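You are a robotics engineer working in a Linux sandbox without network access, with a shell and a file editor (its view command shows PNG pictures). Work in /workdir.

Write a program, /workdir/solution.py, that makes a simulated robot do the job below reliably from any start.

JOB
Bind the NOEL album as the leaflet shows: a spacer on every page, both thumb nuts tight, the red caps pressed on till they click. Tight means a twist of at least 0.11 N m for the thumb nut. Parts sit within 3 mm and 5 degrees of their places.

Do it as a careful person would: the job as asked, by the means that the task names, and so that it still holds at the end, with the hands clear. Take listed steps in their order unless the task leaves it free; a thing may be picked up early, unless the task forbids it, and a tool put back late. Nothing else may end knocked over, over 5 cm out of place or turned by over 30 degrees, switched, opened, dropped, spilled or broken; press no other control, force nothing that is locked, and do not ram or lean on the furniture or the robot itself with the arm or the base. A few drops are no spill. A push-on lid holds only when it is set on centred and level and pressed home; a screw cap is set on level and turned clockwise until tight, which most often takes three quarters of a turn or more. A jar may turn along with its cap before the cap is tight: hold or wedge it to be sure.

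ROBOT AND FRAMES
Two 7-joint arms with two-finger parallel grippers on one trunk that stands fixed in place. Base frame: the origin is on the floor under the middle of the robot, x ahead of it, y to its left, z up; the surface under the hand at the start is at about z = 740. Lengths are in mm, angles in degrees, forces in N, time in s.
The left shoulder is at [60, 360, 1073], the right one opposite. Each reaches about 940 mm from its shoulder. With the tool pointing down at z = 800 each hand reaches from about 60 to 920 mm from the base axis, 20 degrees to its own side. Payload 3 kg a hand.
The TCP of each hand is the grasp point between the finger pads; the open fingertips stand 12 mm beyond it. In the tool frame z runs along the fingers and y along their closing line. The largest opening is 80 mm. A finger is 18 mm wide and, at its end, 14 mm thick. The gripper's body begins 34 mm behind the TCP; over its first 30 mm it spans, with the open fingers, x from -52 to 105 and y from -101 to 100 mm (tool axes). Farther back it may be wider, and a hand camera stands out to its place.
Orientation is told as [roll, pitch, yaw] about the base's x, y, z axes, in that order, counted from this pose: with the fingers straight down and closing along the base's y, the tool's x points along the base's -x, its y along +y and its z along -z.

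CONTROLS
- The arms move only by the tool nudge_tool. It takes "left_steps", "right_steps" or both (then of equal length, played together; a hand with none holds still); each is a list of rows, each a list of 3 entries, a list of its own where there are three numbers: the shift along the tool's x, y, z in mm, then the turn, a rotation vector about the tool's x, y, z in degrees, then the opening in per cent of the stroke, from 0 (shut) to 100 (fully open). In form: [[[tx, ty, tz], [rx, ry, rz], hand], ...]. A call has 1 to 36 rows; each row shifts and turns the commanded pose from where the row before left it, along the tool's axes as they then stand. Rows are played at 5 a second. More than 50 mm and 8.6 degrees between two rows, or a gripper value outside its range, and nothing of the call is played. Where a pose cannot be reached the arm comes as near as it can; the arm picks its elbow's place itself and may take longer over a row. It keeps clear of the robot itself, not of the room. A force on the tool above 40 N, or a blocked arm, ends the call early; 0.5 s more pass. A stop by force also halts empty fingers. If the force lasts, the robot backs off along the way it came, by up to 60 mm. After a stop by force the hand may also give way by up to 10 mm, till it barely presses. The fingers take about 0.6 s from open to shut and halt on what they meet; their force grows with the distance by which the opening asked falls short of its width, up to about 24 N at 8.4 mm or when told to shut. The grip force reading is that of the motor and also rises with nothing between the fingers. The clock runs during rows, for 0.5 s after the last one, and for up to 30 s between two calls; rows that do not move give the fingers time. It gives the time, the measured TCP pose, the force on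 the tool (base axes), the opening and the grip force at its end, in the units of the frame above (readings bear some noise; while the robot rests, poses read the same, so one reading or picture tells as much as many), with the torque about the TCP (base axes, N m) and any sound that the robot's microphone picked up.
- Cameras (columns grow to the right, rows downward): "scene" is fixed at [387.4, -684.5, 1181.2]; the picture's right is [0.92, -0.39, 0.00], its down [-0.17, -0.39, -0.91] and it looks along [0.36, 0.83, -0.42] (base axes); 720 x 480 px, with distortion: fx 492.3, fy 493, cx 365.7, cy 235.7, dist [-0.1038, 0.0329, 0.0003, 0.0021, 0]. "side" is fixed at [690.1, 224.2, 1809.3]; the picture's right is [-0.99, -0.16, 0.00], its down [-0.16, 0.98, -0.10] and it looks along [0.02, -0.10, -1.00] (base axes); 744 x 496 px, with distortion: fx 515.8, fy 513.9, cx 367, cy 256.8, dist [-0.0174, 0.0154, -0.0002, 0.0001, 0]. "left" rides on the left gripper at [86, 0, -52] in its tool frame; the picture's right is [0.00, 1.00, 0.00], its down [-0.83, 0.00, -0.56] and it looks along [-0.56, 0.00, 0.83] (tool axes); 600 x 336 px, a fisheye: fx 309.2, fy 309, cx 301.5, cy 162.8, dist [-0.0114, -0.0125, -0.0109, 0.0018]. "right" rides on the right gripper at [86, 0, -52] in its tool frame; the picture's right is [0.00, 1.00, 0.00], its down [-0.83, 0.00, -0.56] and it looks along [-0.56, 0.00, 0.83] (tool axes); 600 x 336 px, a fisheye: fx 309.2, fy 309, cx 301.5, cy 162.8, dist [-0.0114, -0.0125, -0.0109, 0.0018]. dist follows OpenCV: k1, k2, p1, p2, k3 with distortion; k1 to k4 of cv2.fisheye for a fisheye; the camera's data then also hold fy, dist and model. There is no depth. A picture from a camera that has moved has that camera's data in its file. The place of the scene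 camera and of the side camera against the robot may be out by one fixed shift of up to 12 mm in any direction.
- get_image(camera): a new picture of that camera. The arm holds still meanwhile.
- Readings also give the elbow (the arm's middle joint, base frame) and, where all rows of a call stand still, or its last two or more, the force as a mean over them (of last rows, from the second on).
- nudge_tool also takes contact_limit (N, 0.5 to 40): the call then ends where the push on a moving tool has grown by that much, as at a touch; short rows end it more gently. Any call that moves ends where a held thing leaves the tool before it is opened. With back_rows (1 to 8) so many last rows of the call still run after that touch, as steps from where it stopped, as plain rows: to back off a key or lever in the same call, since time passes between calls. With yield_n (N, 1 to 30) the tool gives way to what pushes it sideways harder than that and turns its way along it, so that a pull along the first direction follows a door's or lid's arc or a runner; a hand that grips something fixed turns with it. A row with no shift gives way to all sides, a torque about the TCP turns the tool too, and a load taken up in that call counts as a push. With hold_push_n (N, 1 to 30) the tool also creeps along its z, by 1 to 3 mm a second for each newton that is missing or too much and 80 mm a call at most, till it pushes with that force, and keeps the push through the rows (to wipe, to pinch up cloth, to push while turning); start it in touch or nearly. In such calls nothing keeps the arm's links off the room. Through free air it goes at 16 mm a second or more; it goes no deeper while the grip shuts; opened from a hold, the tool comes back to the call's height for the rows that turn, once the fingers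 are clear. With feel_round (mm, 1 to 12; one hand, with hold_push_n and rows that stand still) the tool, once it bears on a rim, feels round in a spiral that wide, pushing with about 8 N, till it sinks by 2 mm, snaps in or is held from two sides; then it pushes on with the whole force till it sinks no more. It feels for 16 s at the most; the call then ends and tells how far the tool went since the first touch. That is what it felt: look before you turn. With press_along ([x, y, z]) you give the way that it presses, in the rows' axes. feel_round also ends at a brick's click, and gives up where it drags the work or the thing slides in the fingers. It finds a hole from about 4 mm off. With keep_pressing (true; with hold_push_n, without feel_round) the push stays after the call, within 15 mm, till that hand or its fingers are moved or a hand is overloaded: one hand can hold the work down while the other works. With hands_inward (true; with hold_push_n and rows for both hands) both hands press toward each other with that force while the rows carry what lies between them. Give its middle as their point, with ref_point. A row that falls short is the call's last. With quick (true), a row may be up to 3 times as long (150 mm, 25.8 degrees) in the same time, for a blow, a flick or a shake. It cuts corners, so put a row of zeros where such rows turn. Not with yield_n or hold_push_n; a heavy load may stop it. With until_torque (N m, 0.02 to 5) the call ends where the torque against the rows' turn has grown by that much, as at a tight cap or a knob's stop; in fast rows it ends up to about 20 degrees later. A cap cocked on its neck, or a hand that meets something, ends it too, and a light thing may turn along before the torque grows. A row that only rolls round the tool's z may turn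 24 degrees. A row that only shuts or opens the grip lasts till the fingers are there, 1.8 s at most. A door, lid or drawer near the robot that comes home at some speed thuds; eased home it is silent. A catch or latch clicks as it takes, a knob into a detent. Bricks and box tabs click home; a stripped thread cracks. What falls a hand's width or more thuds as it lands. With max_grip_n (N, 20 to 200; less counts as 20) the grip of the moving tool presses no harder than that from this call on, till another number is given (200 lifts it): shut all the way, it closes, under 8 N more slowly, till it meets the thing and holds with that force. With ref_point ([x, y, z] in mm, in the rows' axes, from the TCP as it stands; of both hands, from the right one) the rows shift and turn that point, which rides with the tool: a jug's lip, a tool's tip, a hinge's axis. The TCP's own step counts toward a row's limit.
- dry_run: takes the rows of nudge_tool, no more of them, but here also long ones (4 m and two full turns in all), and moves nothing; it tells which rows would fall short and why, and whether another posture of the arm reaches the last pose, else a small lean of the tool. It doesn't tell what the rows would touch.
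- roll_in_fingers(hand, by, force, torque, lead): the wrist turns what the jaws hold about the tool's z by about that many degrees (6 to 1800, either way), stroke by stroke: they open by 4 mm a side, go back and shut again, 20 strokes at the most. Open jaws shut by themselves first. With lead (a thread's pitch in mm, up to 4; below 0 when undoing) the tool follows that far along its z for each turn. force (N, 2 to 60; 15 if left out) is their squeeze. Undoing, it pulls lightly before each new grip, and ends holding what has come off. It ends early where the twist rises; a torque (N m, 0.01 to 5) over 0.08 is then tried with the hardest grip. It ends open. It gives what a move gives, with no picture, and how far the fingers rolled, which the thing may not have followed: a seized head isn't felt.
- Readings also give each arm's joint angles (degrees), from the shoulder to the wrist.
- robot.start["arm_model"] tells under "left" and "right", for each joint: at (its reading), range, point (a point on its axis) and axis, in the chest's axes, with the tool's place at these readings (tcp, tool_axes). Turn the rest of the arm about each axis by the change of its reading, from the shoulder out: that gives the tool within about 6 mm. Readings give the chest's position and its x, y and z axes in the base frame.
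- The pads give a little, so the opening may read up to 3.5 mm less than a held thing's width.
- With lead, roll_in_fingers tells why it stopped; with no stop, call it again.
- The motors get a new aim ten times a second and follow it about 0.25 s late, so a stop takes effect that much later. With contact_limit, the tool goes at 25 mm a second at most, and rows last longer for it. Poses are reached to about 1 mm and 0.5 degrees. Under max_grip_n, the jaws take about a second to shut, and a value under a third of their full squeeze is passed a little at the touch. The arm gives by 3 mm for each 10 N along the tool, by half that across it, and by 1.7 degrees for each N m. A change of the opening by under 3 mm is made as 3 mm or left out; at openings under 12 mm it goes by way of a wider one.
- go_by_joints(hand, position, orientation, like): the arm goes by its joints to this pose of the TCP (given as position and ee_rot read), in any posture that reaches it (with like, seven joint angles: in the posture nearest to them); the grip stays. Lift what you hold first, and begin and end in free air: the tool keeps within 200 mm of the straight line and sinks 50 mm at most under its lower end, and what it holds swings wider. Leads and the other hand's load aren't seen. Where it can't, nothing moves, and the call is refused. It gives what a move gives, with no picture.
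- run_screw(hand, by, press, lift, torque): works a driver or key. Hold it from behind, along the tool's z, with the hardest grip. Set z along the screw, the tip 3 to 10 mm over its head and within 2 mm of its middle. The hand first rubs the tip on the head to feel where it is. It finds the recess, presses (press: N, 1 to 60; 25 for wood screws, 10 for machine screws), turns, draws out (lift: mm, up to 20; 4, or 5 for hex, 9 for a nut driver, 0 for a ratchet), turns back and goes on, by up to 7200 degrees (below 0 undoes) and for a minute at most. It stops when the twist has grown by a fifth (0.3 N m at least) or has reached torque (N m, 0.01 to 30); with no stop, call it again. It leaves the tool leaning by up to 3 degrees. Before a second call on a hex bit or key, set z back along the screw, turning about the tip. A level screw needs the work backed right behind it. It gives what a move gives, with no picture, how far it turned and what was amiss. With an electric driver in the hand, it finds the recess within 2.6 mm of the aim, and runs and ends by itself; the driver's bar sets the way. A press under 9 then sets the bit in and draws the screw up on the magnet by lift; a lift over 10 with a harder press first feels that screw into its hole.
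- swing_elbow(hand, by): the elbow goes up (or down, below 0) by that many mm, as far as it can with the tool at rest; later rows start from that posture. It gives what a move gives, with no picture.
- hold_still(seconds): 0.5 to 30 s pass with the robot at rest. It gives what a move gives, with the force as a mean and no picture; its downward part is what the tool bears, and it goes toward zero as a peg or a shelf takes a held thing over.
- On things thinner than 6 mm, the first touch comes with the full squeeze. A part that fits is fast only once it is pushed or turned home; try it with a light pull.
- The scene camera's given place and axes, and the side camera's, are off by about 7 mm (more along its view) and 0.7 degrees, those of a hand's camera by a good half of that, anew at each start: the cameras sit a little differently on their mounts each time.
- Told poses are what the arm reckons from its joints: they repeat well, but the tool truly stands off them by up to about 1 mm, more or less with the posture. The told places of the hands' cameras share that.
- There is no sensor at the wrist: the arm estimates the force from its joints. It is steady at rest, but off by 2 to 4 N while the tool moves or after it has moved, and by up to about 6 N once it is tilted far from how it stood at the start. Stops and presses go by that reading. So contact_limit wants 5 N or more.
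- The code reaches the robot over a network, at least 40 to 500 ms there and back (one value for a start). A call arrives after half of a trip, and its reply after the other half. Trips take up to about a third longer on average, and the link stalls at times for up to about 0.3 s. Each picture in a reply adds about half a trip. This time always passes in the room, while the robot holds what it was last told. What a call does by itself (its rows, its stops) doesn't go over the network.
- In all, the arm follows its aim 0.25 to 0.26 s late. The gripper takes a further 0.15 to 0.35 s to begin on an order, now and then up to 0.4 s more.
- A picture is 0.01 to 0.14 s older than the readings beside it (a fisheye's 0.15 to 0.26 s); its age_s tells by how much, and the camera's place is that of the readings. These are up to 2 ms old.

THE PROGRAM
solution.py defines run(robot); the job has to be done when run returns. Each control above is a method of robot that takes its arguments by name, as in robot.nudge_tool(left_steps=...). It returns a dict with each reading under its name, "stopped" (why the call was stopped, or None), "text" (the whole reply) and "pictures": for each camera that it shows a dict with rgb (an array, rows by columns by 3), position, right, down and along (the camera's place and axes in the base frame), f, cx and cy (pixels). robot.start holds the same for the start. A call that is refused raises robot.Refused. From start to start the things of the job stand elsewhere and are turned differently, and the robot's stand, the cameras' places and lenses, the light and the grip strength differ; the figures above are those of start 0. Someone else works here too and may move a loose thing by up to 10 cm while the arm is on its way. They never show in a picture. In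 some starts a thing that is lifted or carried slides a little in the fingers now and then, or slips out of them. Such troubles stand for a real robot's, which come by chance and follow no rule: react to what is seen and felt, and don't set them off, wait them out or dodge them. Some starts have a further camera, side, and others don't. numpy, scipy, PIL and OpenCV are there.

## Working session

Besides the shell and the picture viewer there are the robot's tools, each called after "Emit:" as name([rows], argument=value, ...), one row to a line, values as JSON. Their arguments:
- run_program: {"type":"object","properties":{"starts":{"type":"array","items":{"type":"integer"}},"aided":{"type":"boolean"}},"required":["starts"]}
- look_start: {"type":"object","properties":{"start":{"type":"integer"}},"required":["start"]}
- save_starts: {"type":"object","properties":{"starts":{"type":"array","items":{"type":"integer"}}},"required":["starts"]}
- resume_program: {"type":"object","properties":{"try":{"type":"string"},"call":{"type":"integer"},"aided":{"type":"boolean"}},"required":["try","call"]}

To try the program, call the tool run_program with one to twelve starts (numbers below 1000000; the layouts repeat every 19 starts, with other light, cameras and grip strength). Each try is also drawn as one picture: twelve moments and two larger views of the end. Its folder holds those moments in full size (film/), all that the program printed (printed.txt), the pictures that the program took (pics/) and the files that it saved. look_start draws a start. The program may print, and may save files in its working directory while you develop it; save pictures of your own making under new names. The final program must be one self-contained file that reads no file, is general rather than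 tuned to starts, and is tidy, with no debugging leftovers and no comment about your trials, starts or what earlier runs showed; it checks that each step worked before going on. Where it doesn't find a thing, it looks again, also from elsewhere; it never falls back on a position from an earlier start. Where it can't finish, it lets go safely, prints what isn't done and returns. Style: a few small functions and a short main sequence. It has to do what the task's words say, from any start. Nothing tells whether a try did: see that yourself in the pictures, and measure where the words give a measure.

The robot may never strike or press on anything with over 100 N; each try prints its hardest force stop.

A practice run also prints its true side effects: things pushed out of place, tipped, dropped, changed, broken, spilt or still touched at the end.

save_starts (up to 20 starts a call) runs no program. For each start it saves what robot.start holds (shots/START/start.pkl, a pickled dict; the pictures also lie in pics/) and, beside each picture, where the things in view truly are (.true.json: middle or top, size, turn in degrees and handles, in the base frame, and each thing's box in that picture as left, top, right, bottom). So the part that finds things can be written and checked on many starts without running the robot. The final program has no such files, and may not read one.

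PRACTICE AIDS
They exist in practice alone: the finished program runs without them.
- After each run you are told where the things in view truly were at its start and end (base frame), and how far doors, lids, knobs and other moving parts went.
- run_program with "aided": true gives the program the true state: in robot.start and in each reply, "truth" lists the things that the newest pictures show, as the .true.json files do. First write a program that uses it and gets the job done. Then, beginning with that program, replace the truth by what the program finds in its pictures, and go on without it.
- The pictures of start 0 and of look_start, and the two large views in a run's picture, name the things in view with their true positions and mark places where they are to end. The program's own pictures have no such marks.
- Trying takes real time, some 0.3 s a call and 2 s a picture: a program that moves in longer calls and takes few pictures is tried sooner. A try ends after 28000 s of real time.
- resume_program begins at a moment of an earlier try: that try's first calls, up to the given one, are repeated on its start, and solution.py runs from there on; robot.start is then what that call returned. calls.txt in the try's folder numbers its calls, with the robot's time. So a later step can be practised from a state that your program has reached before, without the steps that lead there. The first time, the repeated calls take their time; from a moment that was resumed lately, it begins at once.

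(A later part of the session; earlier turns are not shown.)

```bash
cd /workdir && cat src/f_job.py
```

```text
# ------------------------------------------------------------------ the job

class Job:
    def __init__(self, robot):
        self.robot = robot
        self.hands = [Hand(robot, "left"), Hand(robot, "right")]
        self.hand = self.binder = self.bench = self.load = self.held = None
        self.level = 0.0

    def use(self, hand):
        """Let one hand work, with the other out of its way."""
        for other in self.hands:
            if other is not hand:
                other.park()
        self.hand, hand.parked = hand, False
        return hand

    def go(self, goal):
        """Travel to a tool pose, just high enough to clear everything on the way."""
        hand, points = self.hand, underside(0, 80)
        if isinstance(self.load, Flat):
            points = np.vstack([points, carry(self.held, outline(self.load.ends, self.load.half, 0.1, -self.load.thick)[:, :3])])
        ground, need = self.bench.ground([self.load], 9), BOARD_TOP + 24 + FINGER
        for pose in hand.path(hand.pose, goal, 12):
            there = carry(pose, points)
            need = max(need, pose[2, 3] + (ground(there) - there[:, 2]).max() + 10)
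        hand.travel(goal, need)

    # ---- finding things

    def overview(self, hand, along, across=-20):
        """A picture of the board from above."""
        spot = carry(self.bench.board.pose, [along, across, 255])
        self.use(hand).travel(frame(spot, 180) @ spin(y=25) @ DOWN, 900)
        return hand.look()

    def survey(self):
        """Calibrate both cameras and find all parts."""
        pictures = self.robot.start["pictures"]
        bench = self.bench = Bench(find_board([hand.view(pictures[hand.name]) for hand in self.hands]))
        views = []
        for hand in self.hands[::-1]:
            yaw = calibrate(self.use(hand), bench.board.pose @ shift(-150 * hand.side, -35))
            bench.board.pose = frame(bench.board.pose[:3, 3], yaw)
            views += [self.overview(hand, -along * hand.side) for along in (340, 110)]
        doubt = (9, 9, 0.2, 0.05, 0.05, 0.3)
        rough, _ = fit(views[1], edges_of(bench.board), bench.board.pose, (21, 21, 0, 0, 0, 0), doubt)
        pose, _ = refine(views, edges_of(bench.board), rough, doubt)
        bench.board.pose = frame((*pose[:2, 3], BOARD_TOP), yaw_of(pose))
        bench.find_flats(views, bench.flats, [yaw % 180])
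        bench.note_rests()
        bench.find_knobs(views, bench.knobs)
        for part in bench.flats:
            self.locate(part)
        self.find_posts()

    def locate(self, part, near=None):
        """Search for a part whose place is not known: first near a point, then all over."""
        bench = self.bench
        rounds = [[(along, across) for along in alongs] for alongs, across in
                  (((300, 80, -80, -300), -20), ((380, 200, 20, -160, -340), -70), ((340, 130, -130, -340), 30))]
        if near is not None:
            along = np.clip(carry(inv(bench.board.pose), near)[0], -360, 360)
            rounds.insert(0, [(along - 35, -20), (along + 35, -20)])
        for spots in rounds:
            if part.pose is not None:
                return
            views = []
            for along, across in spots:
                side = np.sign(carry(bench.board.pose, [along, 0, 0])[1] + 120 * self.hand.side)
                views.append(self.overview(self.hands[int(side < 0)], along, across))
            (bench.find_flats if isinstance(part, Flat) else bench.find_knobs)(views, [part])
        if part.pose is None:
            raise Trouble(f"the {part.name} was not found")

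    def find_posts(self):
        """Measure the back cover from close by; the hand that reaches its posts best will bind."""
        back = self.bench.back
        ends = [back.pose, back.pose @ shift(2 * back.middle) @ spin(z=180)]
        for end in sorted(ends, key=lambda pose: -pose[:3, 0] @ self.bench.board.pose[:3, 0]):
            goal = end @ shift(50, 0, 65) @ DOWN
            self.binder = self.use(max(self.hands, key=lambda hand: hand.slack(goal)))
            self.binder.travel(self.binder.leaning(goal), 840)
            view = self.binder.look()
            pose, agreed = fit(view, edges_of(back), end, (6, 6, 0, 0, 0, 1.5), (5, 5, 2, 0.3, 0.3, 2))
            if min(agreed, refine([view], lambda eye: post_edges(eye, 2), pose, [0.3] * 6)[1]) > 0.4:
                back.pose = levelled(pose)
                return
        raise Trouble("the posts were not found")

    def inspect(self, part, grip):
        """Look at a loose part from just above a grip. Tells whether it lies about as was thought."""
        hand, before = self.hand, part.pose
        hand.opening = part.width + SPARE if isinstance(part, Flat) else 45
        lying = isinstance(part, Knob) and abs(part.pose[2, 2]) < 0.5
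        self.go(end_on(hand, part) if lying else hand.leaning(shift(z=30) @ part.pose @ grip))
        view = hand.look()
        part.pose = (measure_flat if isinstance(part, Flat) else measure_knob)(view, part, self.bench)
        if part.pose is None:
            self.bench.barren.append(before[:3, 3])
            self.locate(part, before[:3, 3])
            return False
        change = six_of(inv(before) @ part.pose)
        return norm(change[:3]) < 7 and norm(change[3:]) < 8 and serves(hand, self.bench.ground([part]), part, part.pose @ grip, 1)

    # ---- moving things

    def pick(self, part, grip):
        hand, goal = self.hand, part.pose @ grip
        hand.opening = part.width + SPARE
        hand.move(shift(z=15) @ goal, pace=15, rest=1)
        if gap(self.bench.ground([part]), goal, part) < 1.2 and part.pose[2, 3] < BOARD_TOP + 5 and isinstance(part, Flat):
            hand.feel(shift(z=-3) @ goal, 5, pace=2)
            hand.lift(0.5)
        elif hand.feel(goal):
            raise Trouble(f"the fingers met something beside the {part.name}")
        else:
            hand.settle([0, 0, 0], goal[:3, 3], 0.7)
        hand.grip(0)
        self.load, self.held = part, inv(hand.pose) @ part.pose
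        hand.lift(22)
        self.check_load(hand.look())

    def check_load(self, view):
        """Measure how the part sits in the fingers."""
        hand, part = self.hand, self.load
        if not -4 < hand.width - part.width < 2:
            raise Trouble(f"the {part.name} is not in the fingers")
        if isinstance(part, Flat):
            pose, agreed = measure_held_flat(view, part, self.held)
        else:
            pose, agreed = fit(view, edges_of(part), hand.pose @ self.held, (2, 2, 2, 0, 0, 0), (2, 2, 1, 1, 1, 0.1))
        if agreed < 0.4:
            raise Trouble(f"the {part.name} sits badly in the fingers")
        self.held = inv(hand.pose) @ pose

    def release(self, rise=30):
        part = self.load
        self.hand.grip(part.width + SPARE - 2)
        self.load = None
        self.hand.lift(rise)

    def put(self, pose):
        """Set the load down in a pose."""
        hand, part = self.hand, self.load
        self.go(hand.leaning(shift(z=14) @ pose @ inv(self.held)))
        self.check_load(hand.look())
        goal = hand.leaning(pose @ inv(self.held))
        hand.feel(shift(z=0.4) @ goal, 6)
        part.pose = pose
        self.release()

    def relay(self, part, seats):
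        """Bring a part to a better place, if there is a way to. It stays if it is not where it was thought."""
        hands = sorted(self.hands, key=lambda hand: -hand.slack(shift(*part.centre) @ DOWN))
        plan = relay_plan(self.bench, hands, self.binder, part, seats)
        if plan:
            hand, grip, release, stand = plan
            self.use(hand)
            if self.inspect(part, grip):
                self.pick(part, grip)
                self.put(release)
                part.pose = stand
        return plan is not None

    def make_room(self, part):
        """Move the nut or cap that is most in the way of a part, or else the part itself."""
        bench = self.bench
        busy = bench.busy([])
        knobs = [knob for knob in bench.known(bench.flats + bench.rests + bench.bound)
                 if busy(knob.centre) or norm(knob.centre - part.centre) < 45]
        if not any(self.relay(knob, []) for knob in sorted(knobs, key=lambda knob: norm(knob.centre - part.centre))):
            raise Trouble(f"there is no way to take the {part.name}")

    def fetch(self, part, seats):
        """Get a part into the binding hand, held so that it can go to one of its seats."""
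        for _ in range(12):
            self.locate(part)
            if isinstance(part, Flat) and part.middle == 0 and part.pose[:3, 0] @ seats[0][:3, 0] < 0:
                part.pose = part.pose @ spin(z=180)
            grip = final_grip(self.binder, self.bench.ground([part]), part, part.pose, seats)
            if grip is not None:
                self.use(self.binder)
                if self.inspect(part, grip):
                    return self.pick(part, grip)
            elif not self.relay(part, seats):
                self.make_room(part)
        raise Trouble(f"the {part.name} could not be fetched")

    # ---- binding

    def aim(self, pose, lowest):
        """The tool pose that holds the load in a pose, leant enough to go on down to the lowest one."""
        tool = self.hand.leaning(lowest @ inv(self.held), lowest[:3, 3])
        return shift(*pose[:3, 3] - lowest[:3, 3]) @ tool

    def sight(self, base, model):
        """Measure the load and a part of the album in one picture."""
        view, bench = self.hand.look(), self.bench
        self.check_load(view)
        for part in [self.load] + [part for part in bench.bound if isinstance(part, Knob)]:
            view.hide(self.hand.pose @ self.held if part is self.load else part.pose, *part.extent)
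        pose, agreed = fit(view, model, base.pose, (5, 5, 0, 0, 0, 0), (4, 4, 0.7, 0.05, 0.05, 0.4))
        if agreed < 0.35:
            raise Trouble("the album is not where it was")
        bench.move_album(levelled(pose) @ inv(base.pose))
        return view

    def thread(self, part, base, model, seat, tips, sight):
        """Lower a flat part over two pins of the base. The seat and the pins' tips are in the base's frame."""
        hand, bench = self.hand, self.bench
        over = shift(z=tips + part.thick - seat[2, 3]) @ seat
        for _ in range(4):
            self.go(self.aim(base.pose @ over @ shift(*sight), base.pose @ seat))
            self.sight(base, model)
            album = base.pose
            goal = self.aim(album @ over @ shift(z=2.5), album @ seat)
            hand.move(goal, pace=12, rest=2)
            hand.settle(self.held[:3, 3], (goal @ self.held)[:3, 3])
            hand.feel(shift(z=-6.5) @ hand.pose, 6, pace=2)
            self.check_load(hand.look())
            if (inv(album @ over) @ hand.pose @ self.held)[2, 3] < -2.2:
                break
            hand.lift(10)
        else:
            raise Trouble(f"the {part.name} did not go onto its pins")
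        goal = self.aim(album @ seat, album @ seat)
        goal = shift(z=max(0.6, 1.0 - gap(bench.ground([part], 0.5), goal, part))) @ goal
        if goal[2, 3] < hand.pose[2, 3] - 1:
            hand.feel(goal, 10, pace=5, rest=0)
        part.pose = album @ seat
        self.release(35)
        pose, agreed = fit(hand.look(), edges_of(part), part.pose, (0, 0, 3, 0, 0, 0), (1, 1, 2, 0.5, 0.5, 0.5))
        miss = six_of(inv(part.pose) @ pose)
        if agreed < 0.4 or norm(miss[:2]) > 2.5 or miss[2] > 2:
            raise Trouble(f"the {part.name} does not lie in its seat")
        bench.bound.append(part)

    def stack(self, part):
        """Put a page, a spacer or the front cover on the posts."""
        seat, level = shift(z=self.level + part.thick), self.level
        self.fetch(part, [self.bench.back.pose @ seat])
        self.thread(part, self.bench.back, lambda eye: post_edges(eye, level + 1), seat, POST, (24, 0, 6))
        self.level += part.thick

    def label(self):
        """Put the label on the front cover's brads."""
        label, cover = self.bench.label, self.bench.cover
        seat = shift(np.mean(BRADS), 0, label.thick)
        self.fetch(label, [cover.pose @ seat])
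        self.thread(label, cover, edges_of(cover), seat, BRAD, (30, 0, 25))

    def hover(self, knob, spot, tip):
        """Bring a nut or cap over the pin at a spot of the front cover. Gives its seat."""
        hand, cover = self.binder, self.bench.cover
        self.fetch(knob, [cover.pose @ frame(spot, yaw) for yaw in range(0, 360, 15)])
        ground = self.bench.ground([knob])
        seats = [frame(spot, yaw) for yaw in range(0, 360, 5)]

        def ease(seat):
            tool = cover.pose @ seat @ inv(self.held)
            return min(hand.slack(tool), 9) - abs(hand.twist(tool)) / 100 - 50 * (abs(hand.twist(tool)) > 150) + 5 * min(gap(ground, tool, knob), 0)

        seat = max(seats, key=ease)
        over = shift(z=tip - spot[2]) @ seat
        away = -(cover.pose @ seat @ inv(self.held))[:3, 0] * [1, 1, 0]
        self.go(self.aim(shift(*22 * away) @ cover.pose @ over @ shift(z=12), cover.pose @ seat))
        self.sight(cover, edges_of(cover))
        goal = self.aim(cover.pose @ over @ shift(z=2.5), cover.pose @ seat)
        hand.move(goal, pace=12, rest=2)
        hand.settle(self.held[:3, 3], (goal @ self.held)[:3, 3])
        return cover.pose @ seat


def measure_flat(view, part, bench):
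    """The pose of a loose flat part in a close picture, or None if it is not about where it was."""
    model = edges_of(part)
    pose, agreed = fit(view, model, part.pose, (6, 6, 0, 0, 0, 3), (5, 5, 2, 0.5, 0.5, 3))
    if agreed < 0.62:
        tilted = [fit(view, model, part.pose @ step(lift), (6, 6, 0, 0, 0, 3), (5, 5, 4, 5, 3, 3)) for lift in
                  [(0, 0, z, roll, 0, 0) for z in (-6, 0, 6) for roll in (-7, 0, 7)]]
        pose, agreed = max(tilted + [(pose, agreed)], key=lambda result: result[1])
    return pose if agreed > 0.5 else None


def end_on(hand, knob):
    """A tool pose from which the camera looks at one end of a lying nut or cap, if it can at the mouth."""
    toward = yaw_of(knob.pose @ spin(y=-90))
    poses = [frame(knob.centre + [0, 0, 38], toward + turn) @ DOWN for turn in (0, 25, -25, 180)]
    return hand.leaning(next(pose for pose in poses if abs(hand.twist(pose)) <= 156))


def hole_doubt(view, knob, pose):
    """How far the end that faces the camera disagrees with the pose: only the mouth has a dark hole."""
    eye = view.eye(pose)
    image, _, _ = view.plan(pose @ shift(z=knob.height * (eye[2] > 0)), (5, 5), 0.25)
    radius = norm(np.indices(image.shape[:2]) - 20, axis=0) / 4
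    grey = image.sum(2)
    dark = np.clip((0.9 - np.percentile(grey[radius < 2.5], 20) / np.median(grey[radius > 3.8])) / 0.35, 0, 1)
    return abs(dark - (eye[2] < 0)) * min(1.0, 2 * abs(eye[2]) / norm(eye))


def measure_knob(view, knob, bench):
    """The pose of a nut or cap in a close picture, or None if it is not about where it was."""
    model, centre, results = edges_of(knob), knob.centre, []
    spots = [point for point, red in bench.knob_spots([view], [knob]) if red == (knob in bench.caps)]
    floors = {bench.floor(centre + offset)[2] for offset in ring((0, 0), 14, 0, 8)[:, :3]}
    yaw = yaw_of(knob.pose @ spin(y=-90 * round(tilt_of(knob.pose) / 90)))
    for tilt, turns in ((0, [0]), (180, [0]), (90, range(0, 360, 20))):
        reach, doubt = ((0, 12, 12, 0, 0, 0), (0.7, 8, 8, 10, 0.1, 0.1)) if tilt == 90 else ((12, 12, 0, 0, 0, 0), (8, 8, 0.7, 0.1, 0.1, 0.1))
        for floor, turn in itertools.product(floors, turns):
            pose, agreed = fit(view, model, knob.posed((*centre[:2], floor), yaw + turn, tilt), reach, doubt)
            middle = carry(pose, [0, 0, knob.height / 2])
            if bench.inside(middle) > -2 if floor == BOARD_TOP else bench.inside(middle) < -3.5:
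                unseen = all(norm(middle[:2] - spot[:2]) > 14 for spot in spots)
                results.append((agreed - 0.3 * hole_doubt(view, knob, pose) - unseen * (0.3 if tilt else 0.15), pose))
        if any(score > 0.6 for score, _ in results):
            break
    score, pose = max(results, key=lambda result: result[0], default=(0, None))
    return pose if score > 0.4 else None


def measure_held_flat(view, part, held):
    """The pose of a flat part in the fingers, where it may have swivelled."""
    pivot = shift(inv(held)[0, 3])
    model = lambda eye: edges_of(part)(carry(pivot, eye)) - np.r_[pivot[:3, 3], 0, 0, 0]
    pose, agreed = fit(view, model, view.tool @ held @ pivot, (3, 1.5, 1.5, 0, 6, 0), (3, 1, 1.5, 1, 4, 1))
    return pose @ inv(pivot), agreed


def run(robot):
    job = Job(robot)
    job.survey()
    bench = job.bench
    for page, spacer in zip(bench.pages, sorted(bench.spacers, key=lambda s: -s.centre[1])):
        job.stack(page)
        job.stack(spacer)
    job.stack(bench.cover)
    for nut, y in zip(bench.nuts, (-PITCH, PITCH)):
        job.screw(nut, (0, y, 0))
    job.label()
    for cap, x in zip(bench.caps, BRADS):
        job.press(cap, (x, 0, bench.label.thick))
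```

```bash
cd /workdir && cat src/x1.py src/z_dev.py; cat dv.py lib.py
```

```text
def where(job,seat,tag):
    h=job.hand; r=h.reply
    log(' ',tag,six_of(inv(frame(seat[:3,3]))@h.pose@job.held)[:3],'F',h.force,'M',r[h.name+'_moment'],'w',h.width,'tilt %.1f twist %.0f'%(tilt_of(h.pose@DOWN),h.twist(h.pose)))
def screw(job,nut,spot):
    seat=job.hover(nut,spot,POST-job.level); h=job.hand; where(job,seat,'over'); h.look()
    h.feel(shift(z=-8)@h.pose,5,pace=1.5); where(job,seat,'down'); h.look()
    for k in range(3):
        r=job.robot.roll_in_fingers(hand=h.name,by=540,force=15,torque=0.15,lead=0.8); h.read(r); h.opening=h.width
        log(r['text'][:420].replace('\n',' | ')); where(job,seat,'rolled'); h.look()
        if k==0: log({a:b for a,b in r.items() if a not in('text','pictures') and not a.startswith(('left','right','chest'))})
        if 'twist' in r['text'] or 'tight' in r['text']: break
    job.release(30); nut.pose=seat; job.bench.bound.append(nut)
    fit(h.look(),edges_of(nut),seat,(2,2,4,0,0,0),(.5,.5,3,1,1,.1))
def press(job,cap,spot):
    seat=job.hover(cap,spot,BRAD); h=job.hand; where(job,seat,'over'); h.look()
    h.feel(shift(z=-8)@h.pose,5,pace=1.5); where(job,seat,'down'); h.look()
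    for f in (8,16,28):
        h.play([h.pose]*8,hold_push_n=f); where(job,seat,f'push {f}')
        if f==8: log(h.reply['text'][:300].replace('\n',' | '))
    h.look()
    job.release(30); cap.pose=seat; job.bench.bound.append(cap)
    fit(h.look(),edges_of(cap),seat,(2,2,4,0,0,0),(.5,.5,3,1,1,.1))
Job.screw,Job.press=screw,press
traced('screw',True); traced('press',True)


# ---- development harness
import pickle, time, traceback, sys
np.set_printoptions(precision=2, suppress=True, linewidth=200)
DEV = dict(n=0, calls=0, t0=time.time(), job=None)
def desc(T): return None if T is None else np.r_[T[:3, 3], lean_and_yaw(T)[0][:2], lean_and_yaw(T)[1]]
def log(*a): print(f"[{DEV['calls']}]", *a)
class Proxy:
    def __init__(s, robot): s._r = robot; s.start = robot.start; s.Refused = robot.Refused
    def __getattr__(s, name):
        f = getattr(s._r, name)
        def call(**k):
            r = f(**k); DEV['calls'] += 1; DEV['time'] = r.get('time', DEV.get('time'))
            if r.get('stopped'): log('  stop', str(r['stopped'])[:110])
            for line in r['text'].splitlines():
                if any(w in line.lower() for w in ('sound', 'click', 'thud', 'crack', 'heard')): log('  SOUND', line[:150])
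            return r
        return call
_look = Hand.look
def look(h):
    v = _look(h); DEV['n'] += 1; who = sys._getframe(1).f_code.co_name
    job = DEV['job']
    if who != 'calibrate':
        pickle.dump(dict(lens=v.lens, camera=v.camera, tool=v.tool, width=h.width, held=job and job.held, load=job and job.load and job.load.name,
                         poses=job and job.bench and [(p.name, p.pose) for p in job.bench.flats + job.bench.knobs + [job.bench.board]]), open(f"{DEV['n']:03d}_{who}.pkl", 'wb'))
    return v
Hand.look = look
_fit = fit
def fit(view, model, pose, reach, doubt):
    r = _fit(view, model, pose, reach, doubt); who = sys._getframe(1).f_code.co_name
    if who not in ('find_flats', '<listcomp>', '<genexpr>') and not DEV.get('quiet'): log(f"  #{DEV['n']} {who}", six_of(inv(pose) @ r[0]), round(r[1], 2))
    return r
class Dumper(pickle.Pickler):
    def persistent_id(s, o): return 'robot' if isinstance(o, Proxy) else None
def freeze(job):
    def enc(o):
        if isinstance(o, (Job, Bench, Hand, Flat, Knob)):
            if id(o) not in ids:
                ids[id(o)] = len(ids); table[ids[id(o)]] = (type(o).__name__, {k: enc(v) for k, v in vars(o).items() if k not in ('robot', 'reply')})
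            return ('@', ids[id(o)])
        if isinstance(o, list): return [enc(x) for x in o]
        return o
    ids, table = {}, {}
    enc(job); pickle.dump((table, DEV['n']), open(f"state_{DEV['calls']}.pkl", 'wb'))
def thaw(path, robot):
    table, DEV['n'] = pickle.load(open(path, 'rb')); DEV['calls'] = int(path.split('_')[-1][:-4])
    objs = {i: object.__new__(globals()[c]) for i, (c, _) in table.items()}
    def dec(o):
        if isinstance(o, tuple) and len(o) == 2 and isinstance(o[0], str) and o[0] == '@': return objs[o[1]]
        if isinstance(o, list): return [dec(x) for x in o]
        return o
    for i, (c, d) in table.items():
        vars(objs[i]).update({k: dec(v) for k, v in d.items()})
        if c in ('Job', 'Hand'): objs[i].robot = robot
    DEV['job'] = objs[0]
    return objs[0]
def traced(name, state=False):
    f = getattr(Job, name)
    def g(job, *a, **k):
        DEV['job'] = job
        if state: freeze(job)
        log(name, *[x.name for x in a if hasattr(x, 'name')], *([job.hand.name] if job.hand else []), f"t={DEV.get('time')} real={time.time() - DEV['t0']:.0f}" if state else '')
        return f(job, *a, **k)
    setattr(Job, name, g)
for _n in ('survey', 'stack', 'screw', 'press', 'label', 'finish'):
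    if hasattr(Job, _n): traced(_n, True)
for _n in ('pick', 'put', 'thread', 'recover'):
    if hasattr(Job, _n): traced(_n)
_run = run
def run(robot):
    try:
        (globals().get('experiment') or _run)(Proxy(robot))
    except Exception:
        print(traceback.format_exc()[-700:])
    if DEV['job']: freeze(DEV['job'])
    log('END', DEV.get('time'), round(time.time() - DEV['t0']))
import pickle,time,sys,glob
exec(open('/workdir/src/a_geom.py').read()); exec(open('/workdir/src/b_vision.py').read())
np.set_printoptions(precision=2,suppress=True,linewidth=170)
def load(f):
    r=pickle.load(open(glob.glob(f)[0],'rb')); return View(r['lens'],r['camera'],r['tool'],r['width'])
def bright(v): return (np.clip(v.rgb/np.percentile(v.rgb,98),0,1)**0.7*255).astype(np.uint8)
def draw(v,pairs=(),s=2):
    im=cv2.resize(bright(v),None,fx=s,fy=s,interpolation=cv2.INTER_CUBIC)
    for model,pose in pairs:
        for u in v.project(carry(pose,model(v.eye(pose))[:,:3])): cv2.circle(im,tuple(((u+0.5)*s-0.5).round().astype(int)),1,(255,0,255),-1)
    return im
def desc(T): return np.r_[T[:3,3],lean_and_yaw(T)[0][:2],lean_and_yaw(T)[1]]
def sheet(ims,cols,out='/workdir/v/a.png',names=None):
    ims=[np.ascontiguousarray(i) for i in ims]
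    for i,n in zip(ims,names or []): cv2.putText(i,n,(5,14),0,0.5,(255,255,0),1)
    h=max(i.shape[0] for i in ims); w=max(i.shape[1] for i in ims)
    ims=[cv2.copyMakeBorder(i,0,h-i.shape[0],0,w-i.shape[1],0) for i in ims]
    while len(ims)%cols: ims.append(ims[0]*0)
    cv2.imwrite(out,np.vstack([np.hstack(ims[i:i+cols]) for i in range(0,len(ims),cols)])[...,::-1])
if __name__=='__main__':
    run,cols,s=sys.argv[1],int(sys.argv[2]),float(sys.argv[3])
    fs=[glob.glob(f'/workdir/runs/{run}*/{int(n):03d}_*.pkl')[0] for n in sys.argv[4:]]
    sheet([draw(load(f),(),s) for f in fs],cols,names=[f.split('/')[-1][:-4] for f in fs])
import pickle,time,glob,sys
for f in sorted(glob.glob('/workdir/src/[a-h]_*.py')): exec(open(f).read())
_src=open('/workdir/dv.py').read()
exec(_src[_src.index('np.set_print'):_src.index("if __name__")])
class Rb: start=pickle.load(open('/workdir/shots/0/start.pkl','rb'))
def nominal(y0):
    job=Job(Rb); b=job.bench=Bench(frame((750,y0,746),-90)); job.binder=job.hand=job.hands[0]
    b.back.pose=frame((810,y0+104,748),-90)
    for p,(x,v) in zip(b.pages+[b.cover],[(840,285),(840,-275),(750,270),(750,-260),(655,250)]): p.pose=frame((x,y0+v,756),-90)@shift(-p.middle)
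    for p,v in zip(b.spacers,(90,30,-30,-90)): p.pose=frame((680,y0+v,757),-90)
    b.label.pose=frame((655,y0-205,755),-90); b.note_rests(); return job,b
```

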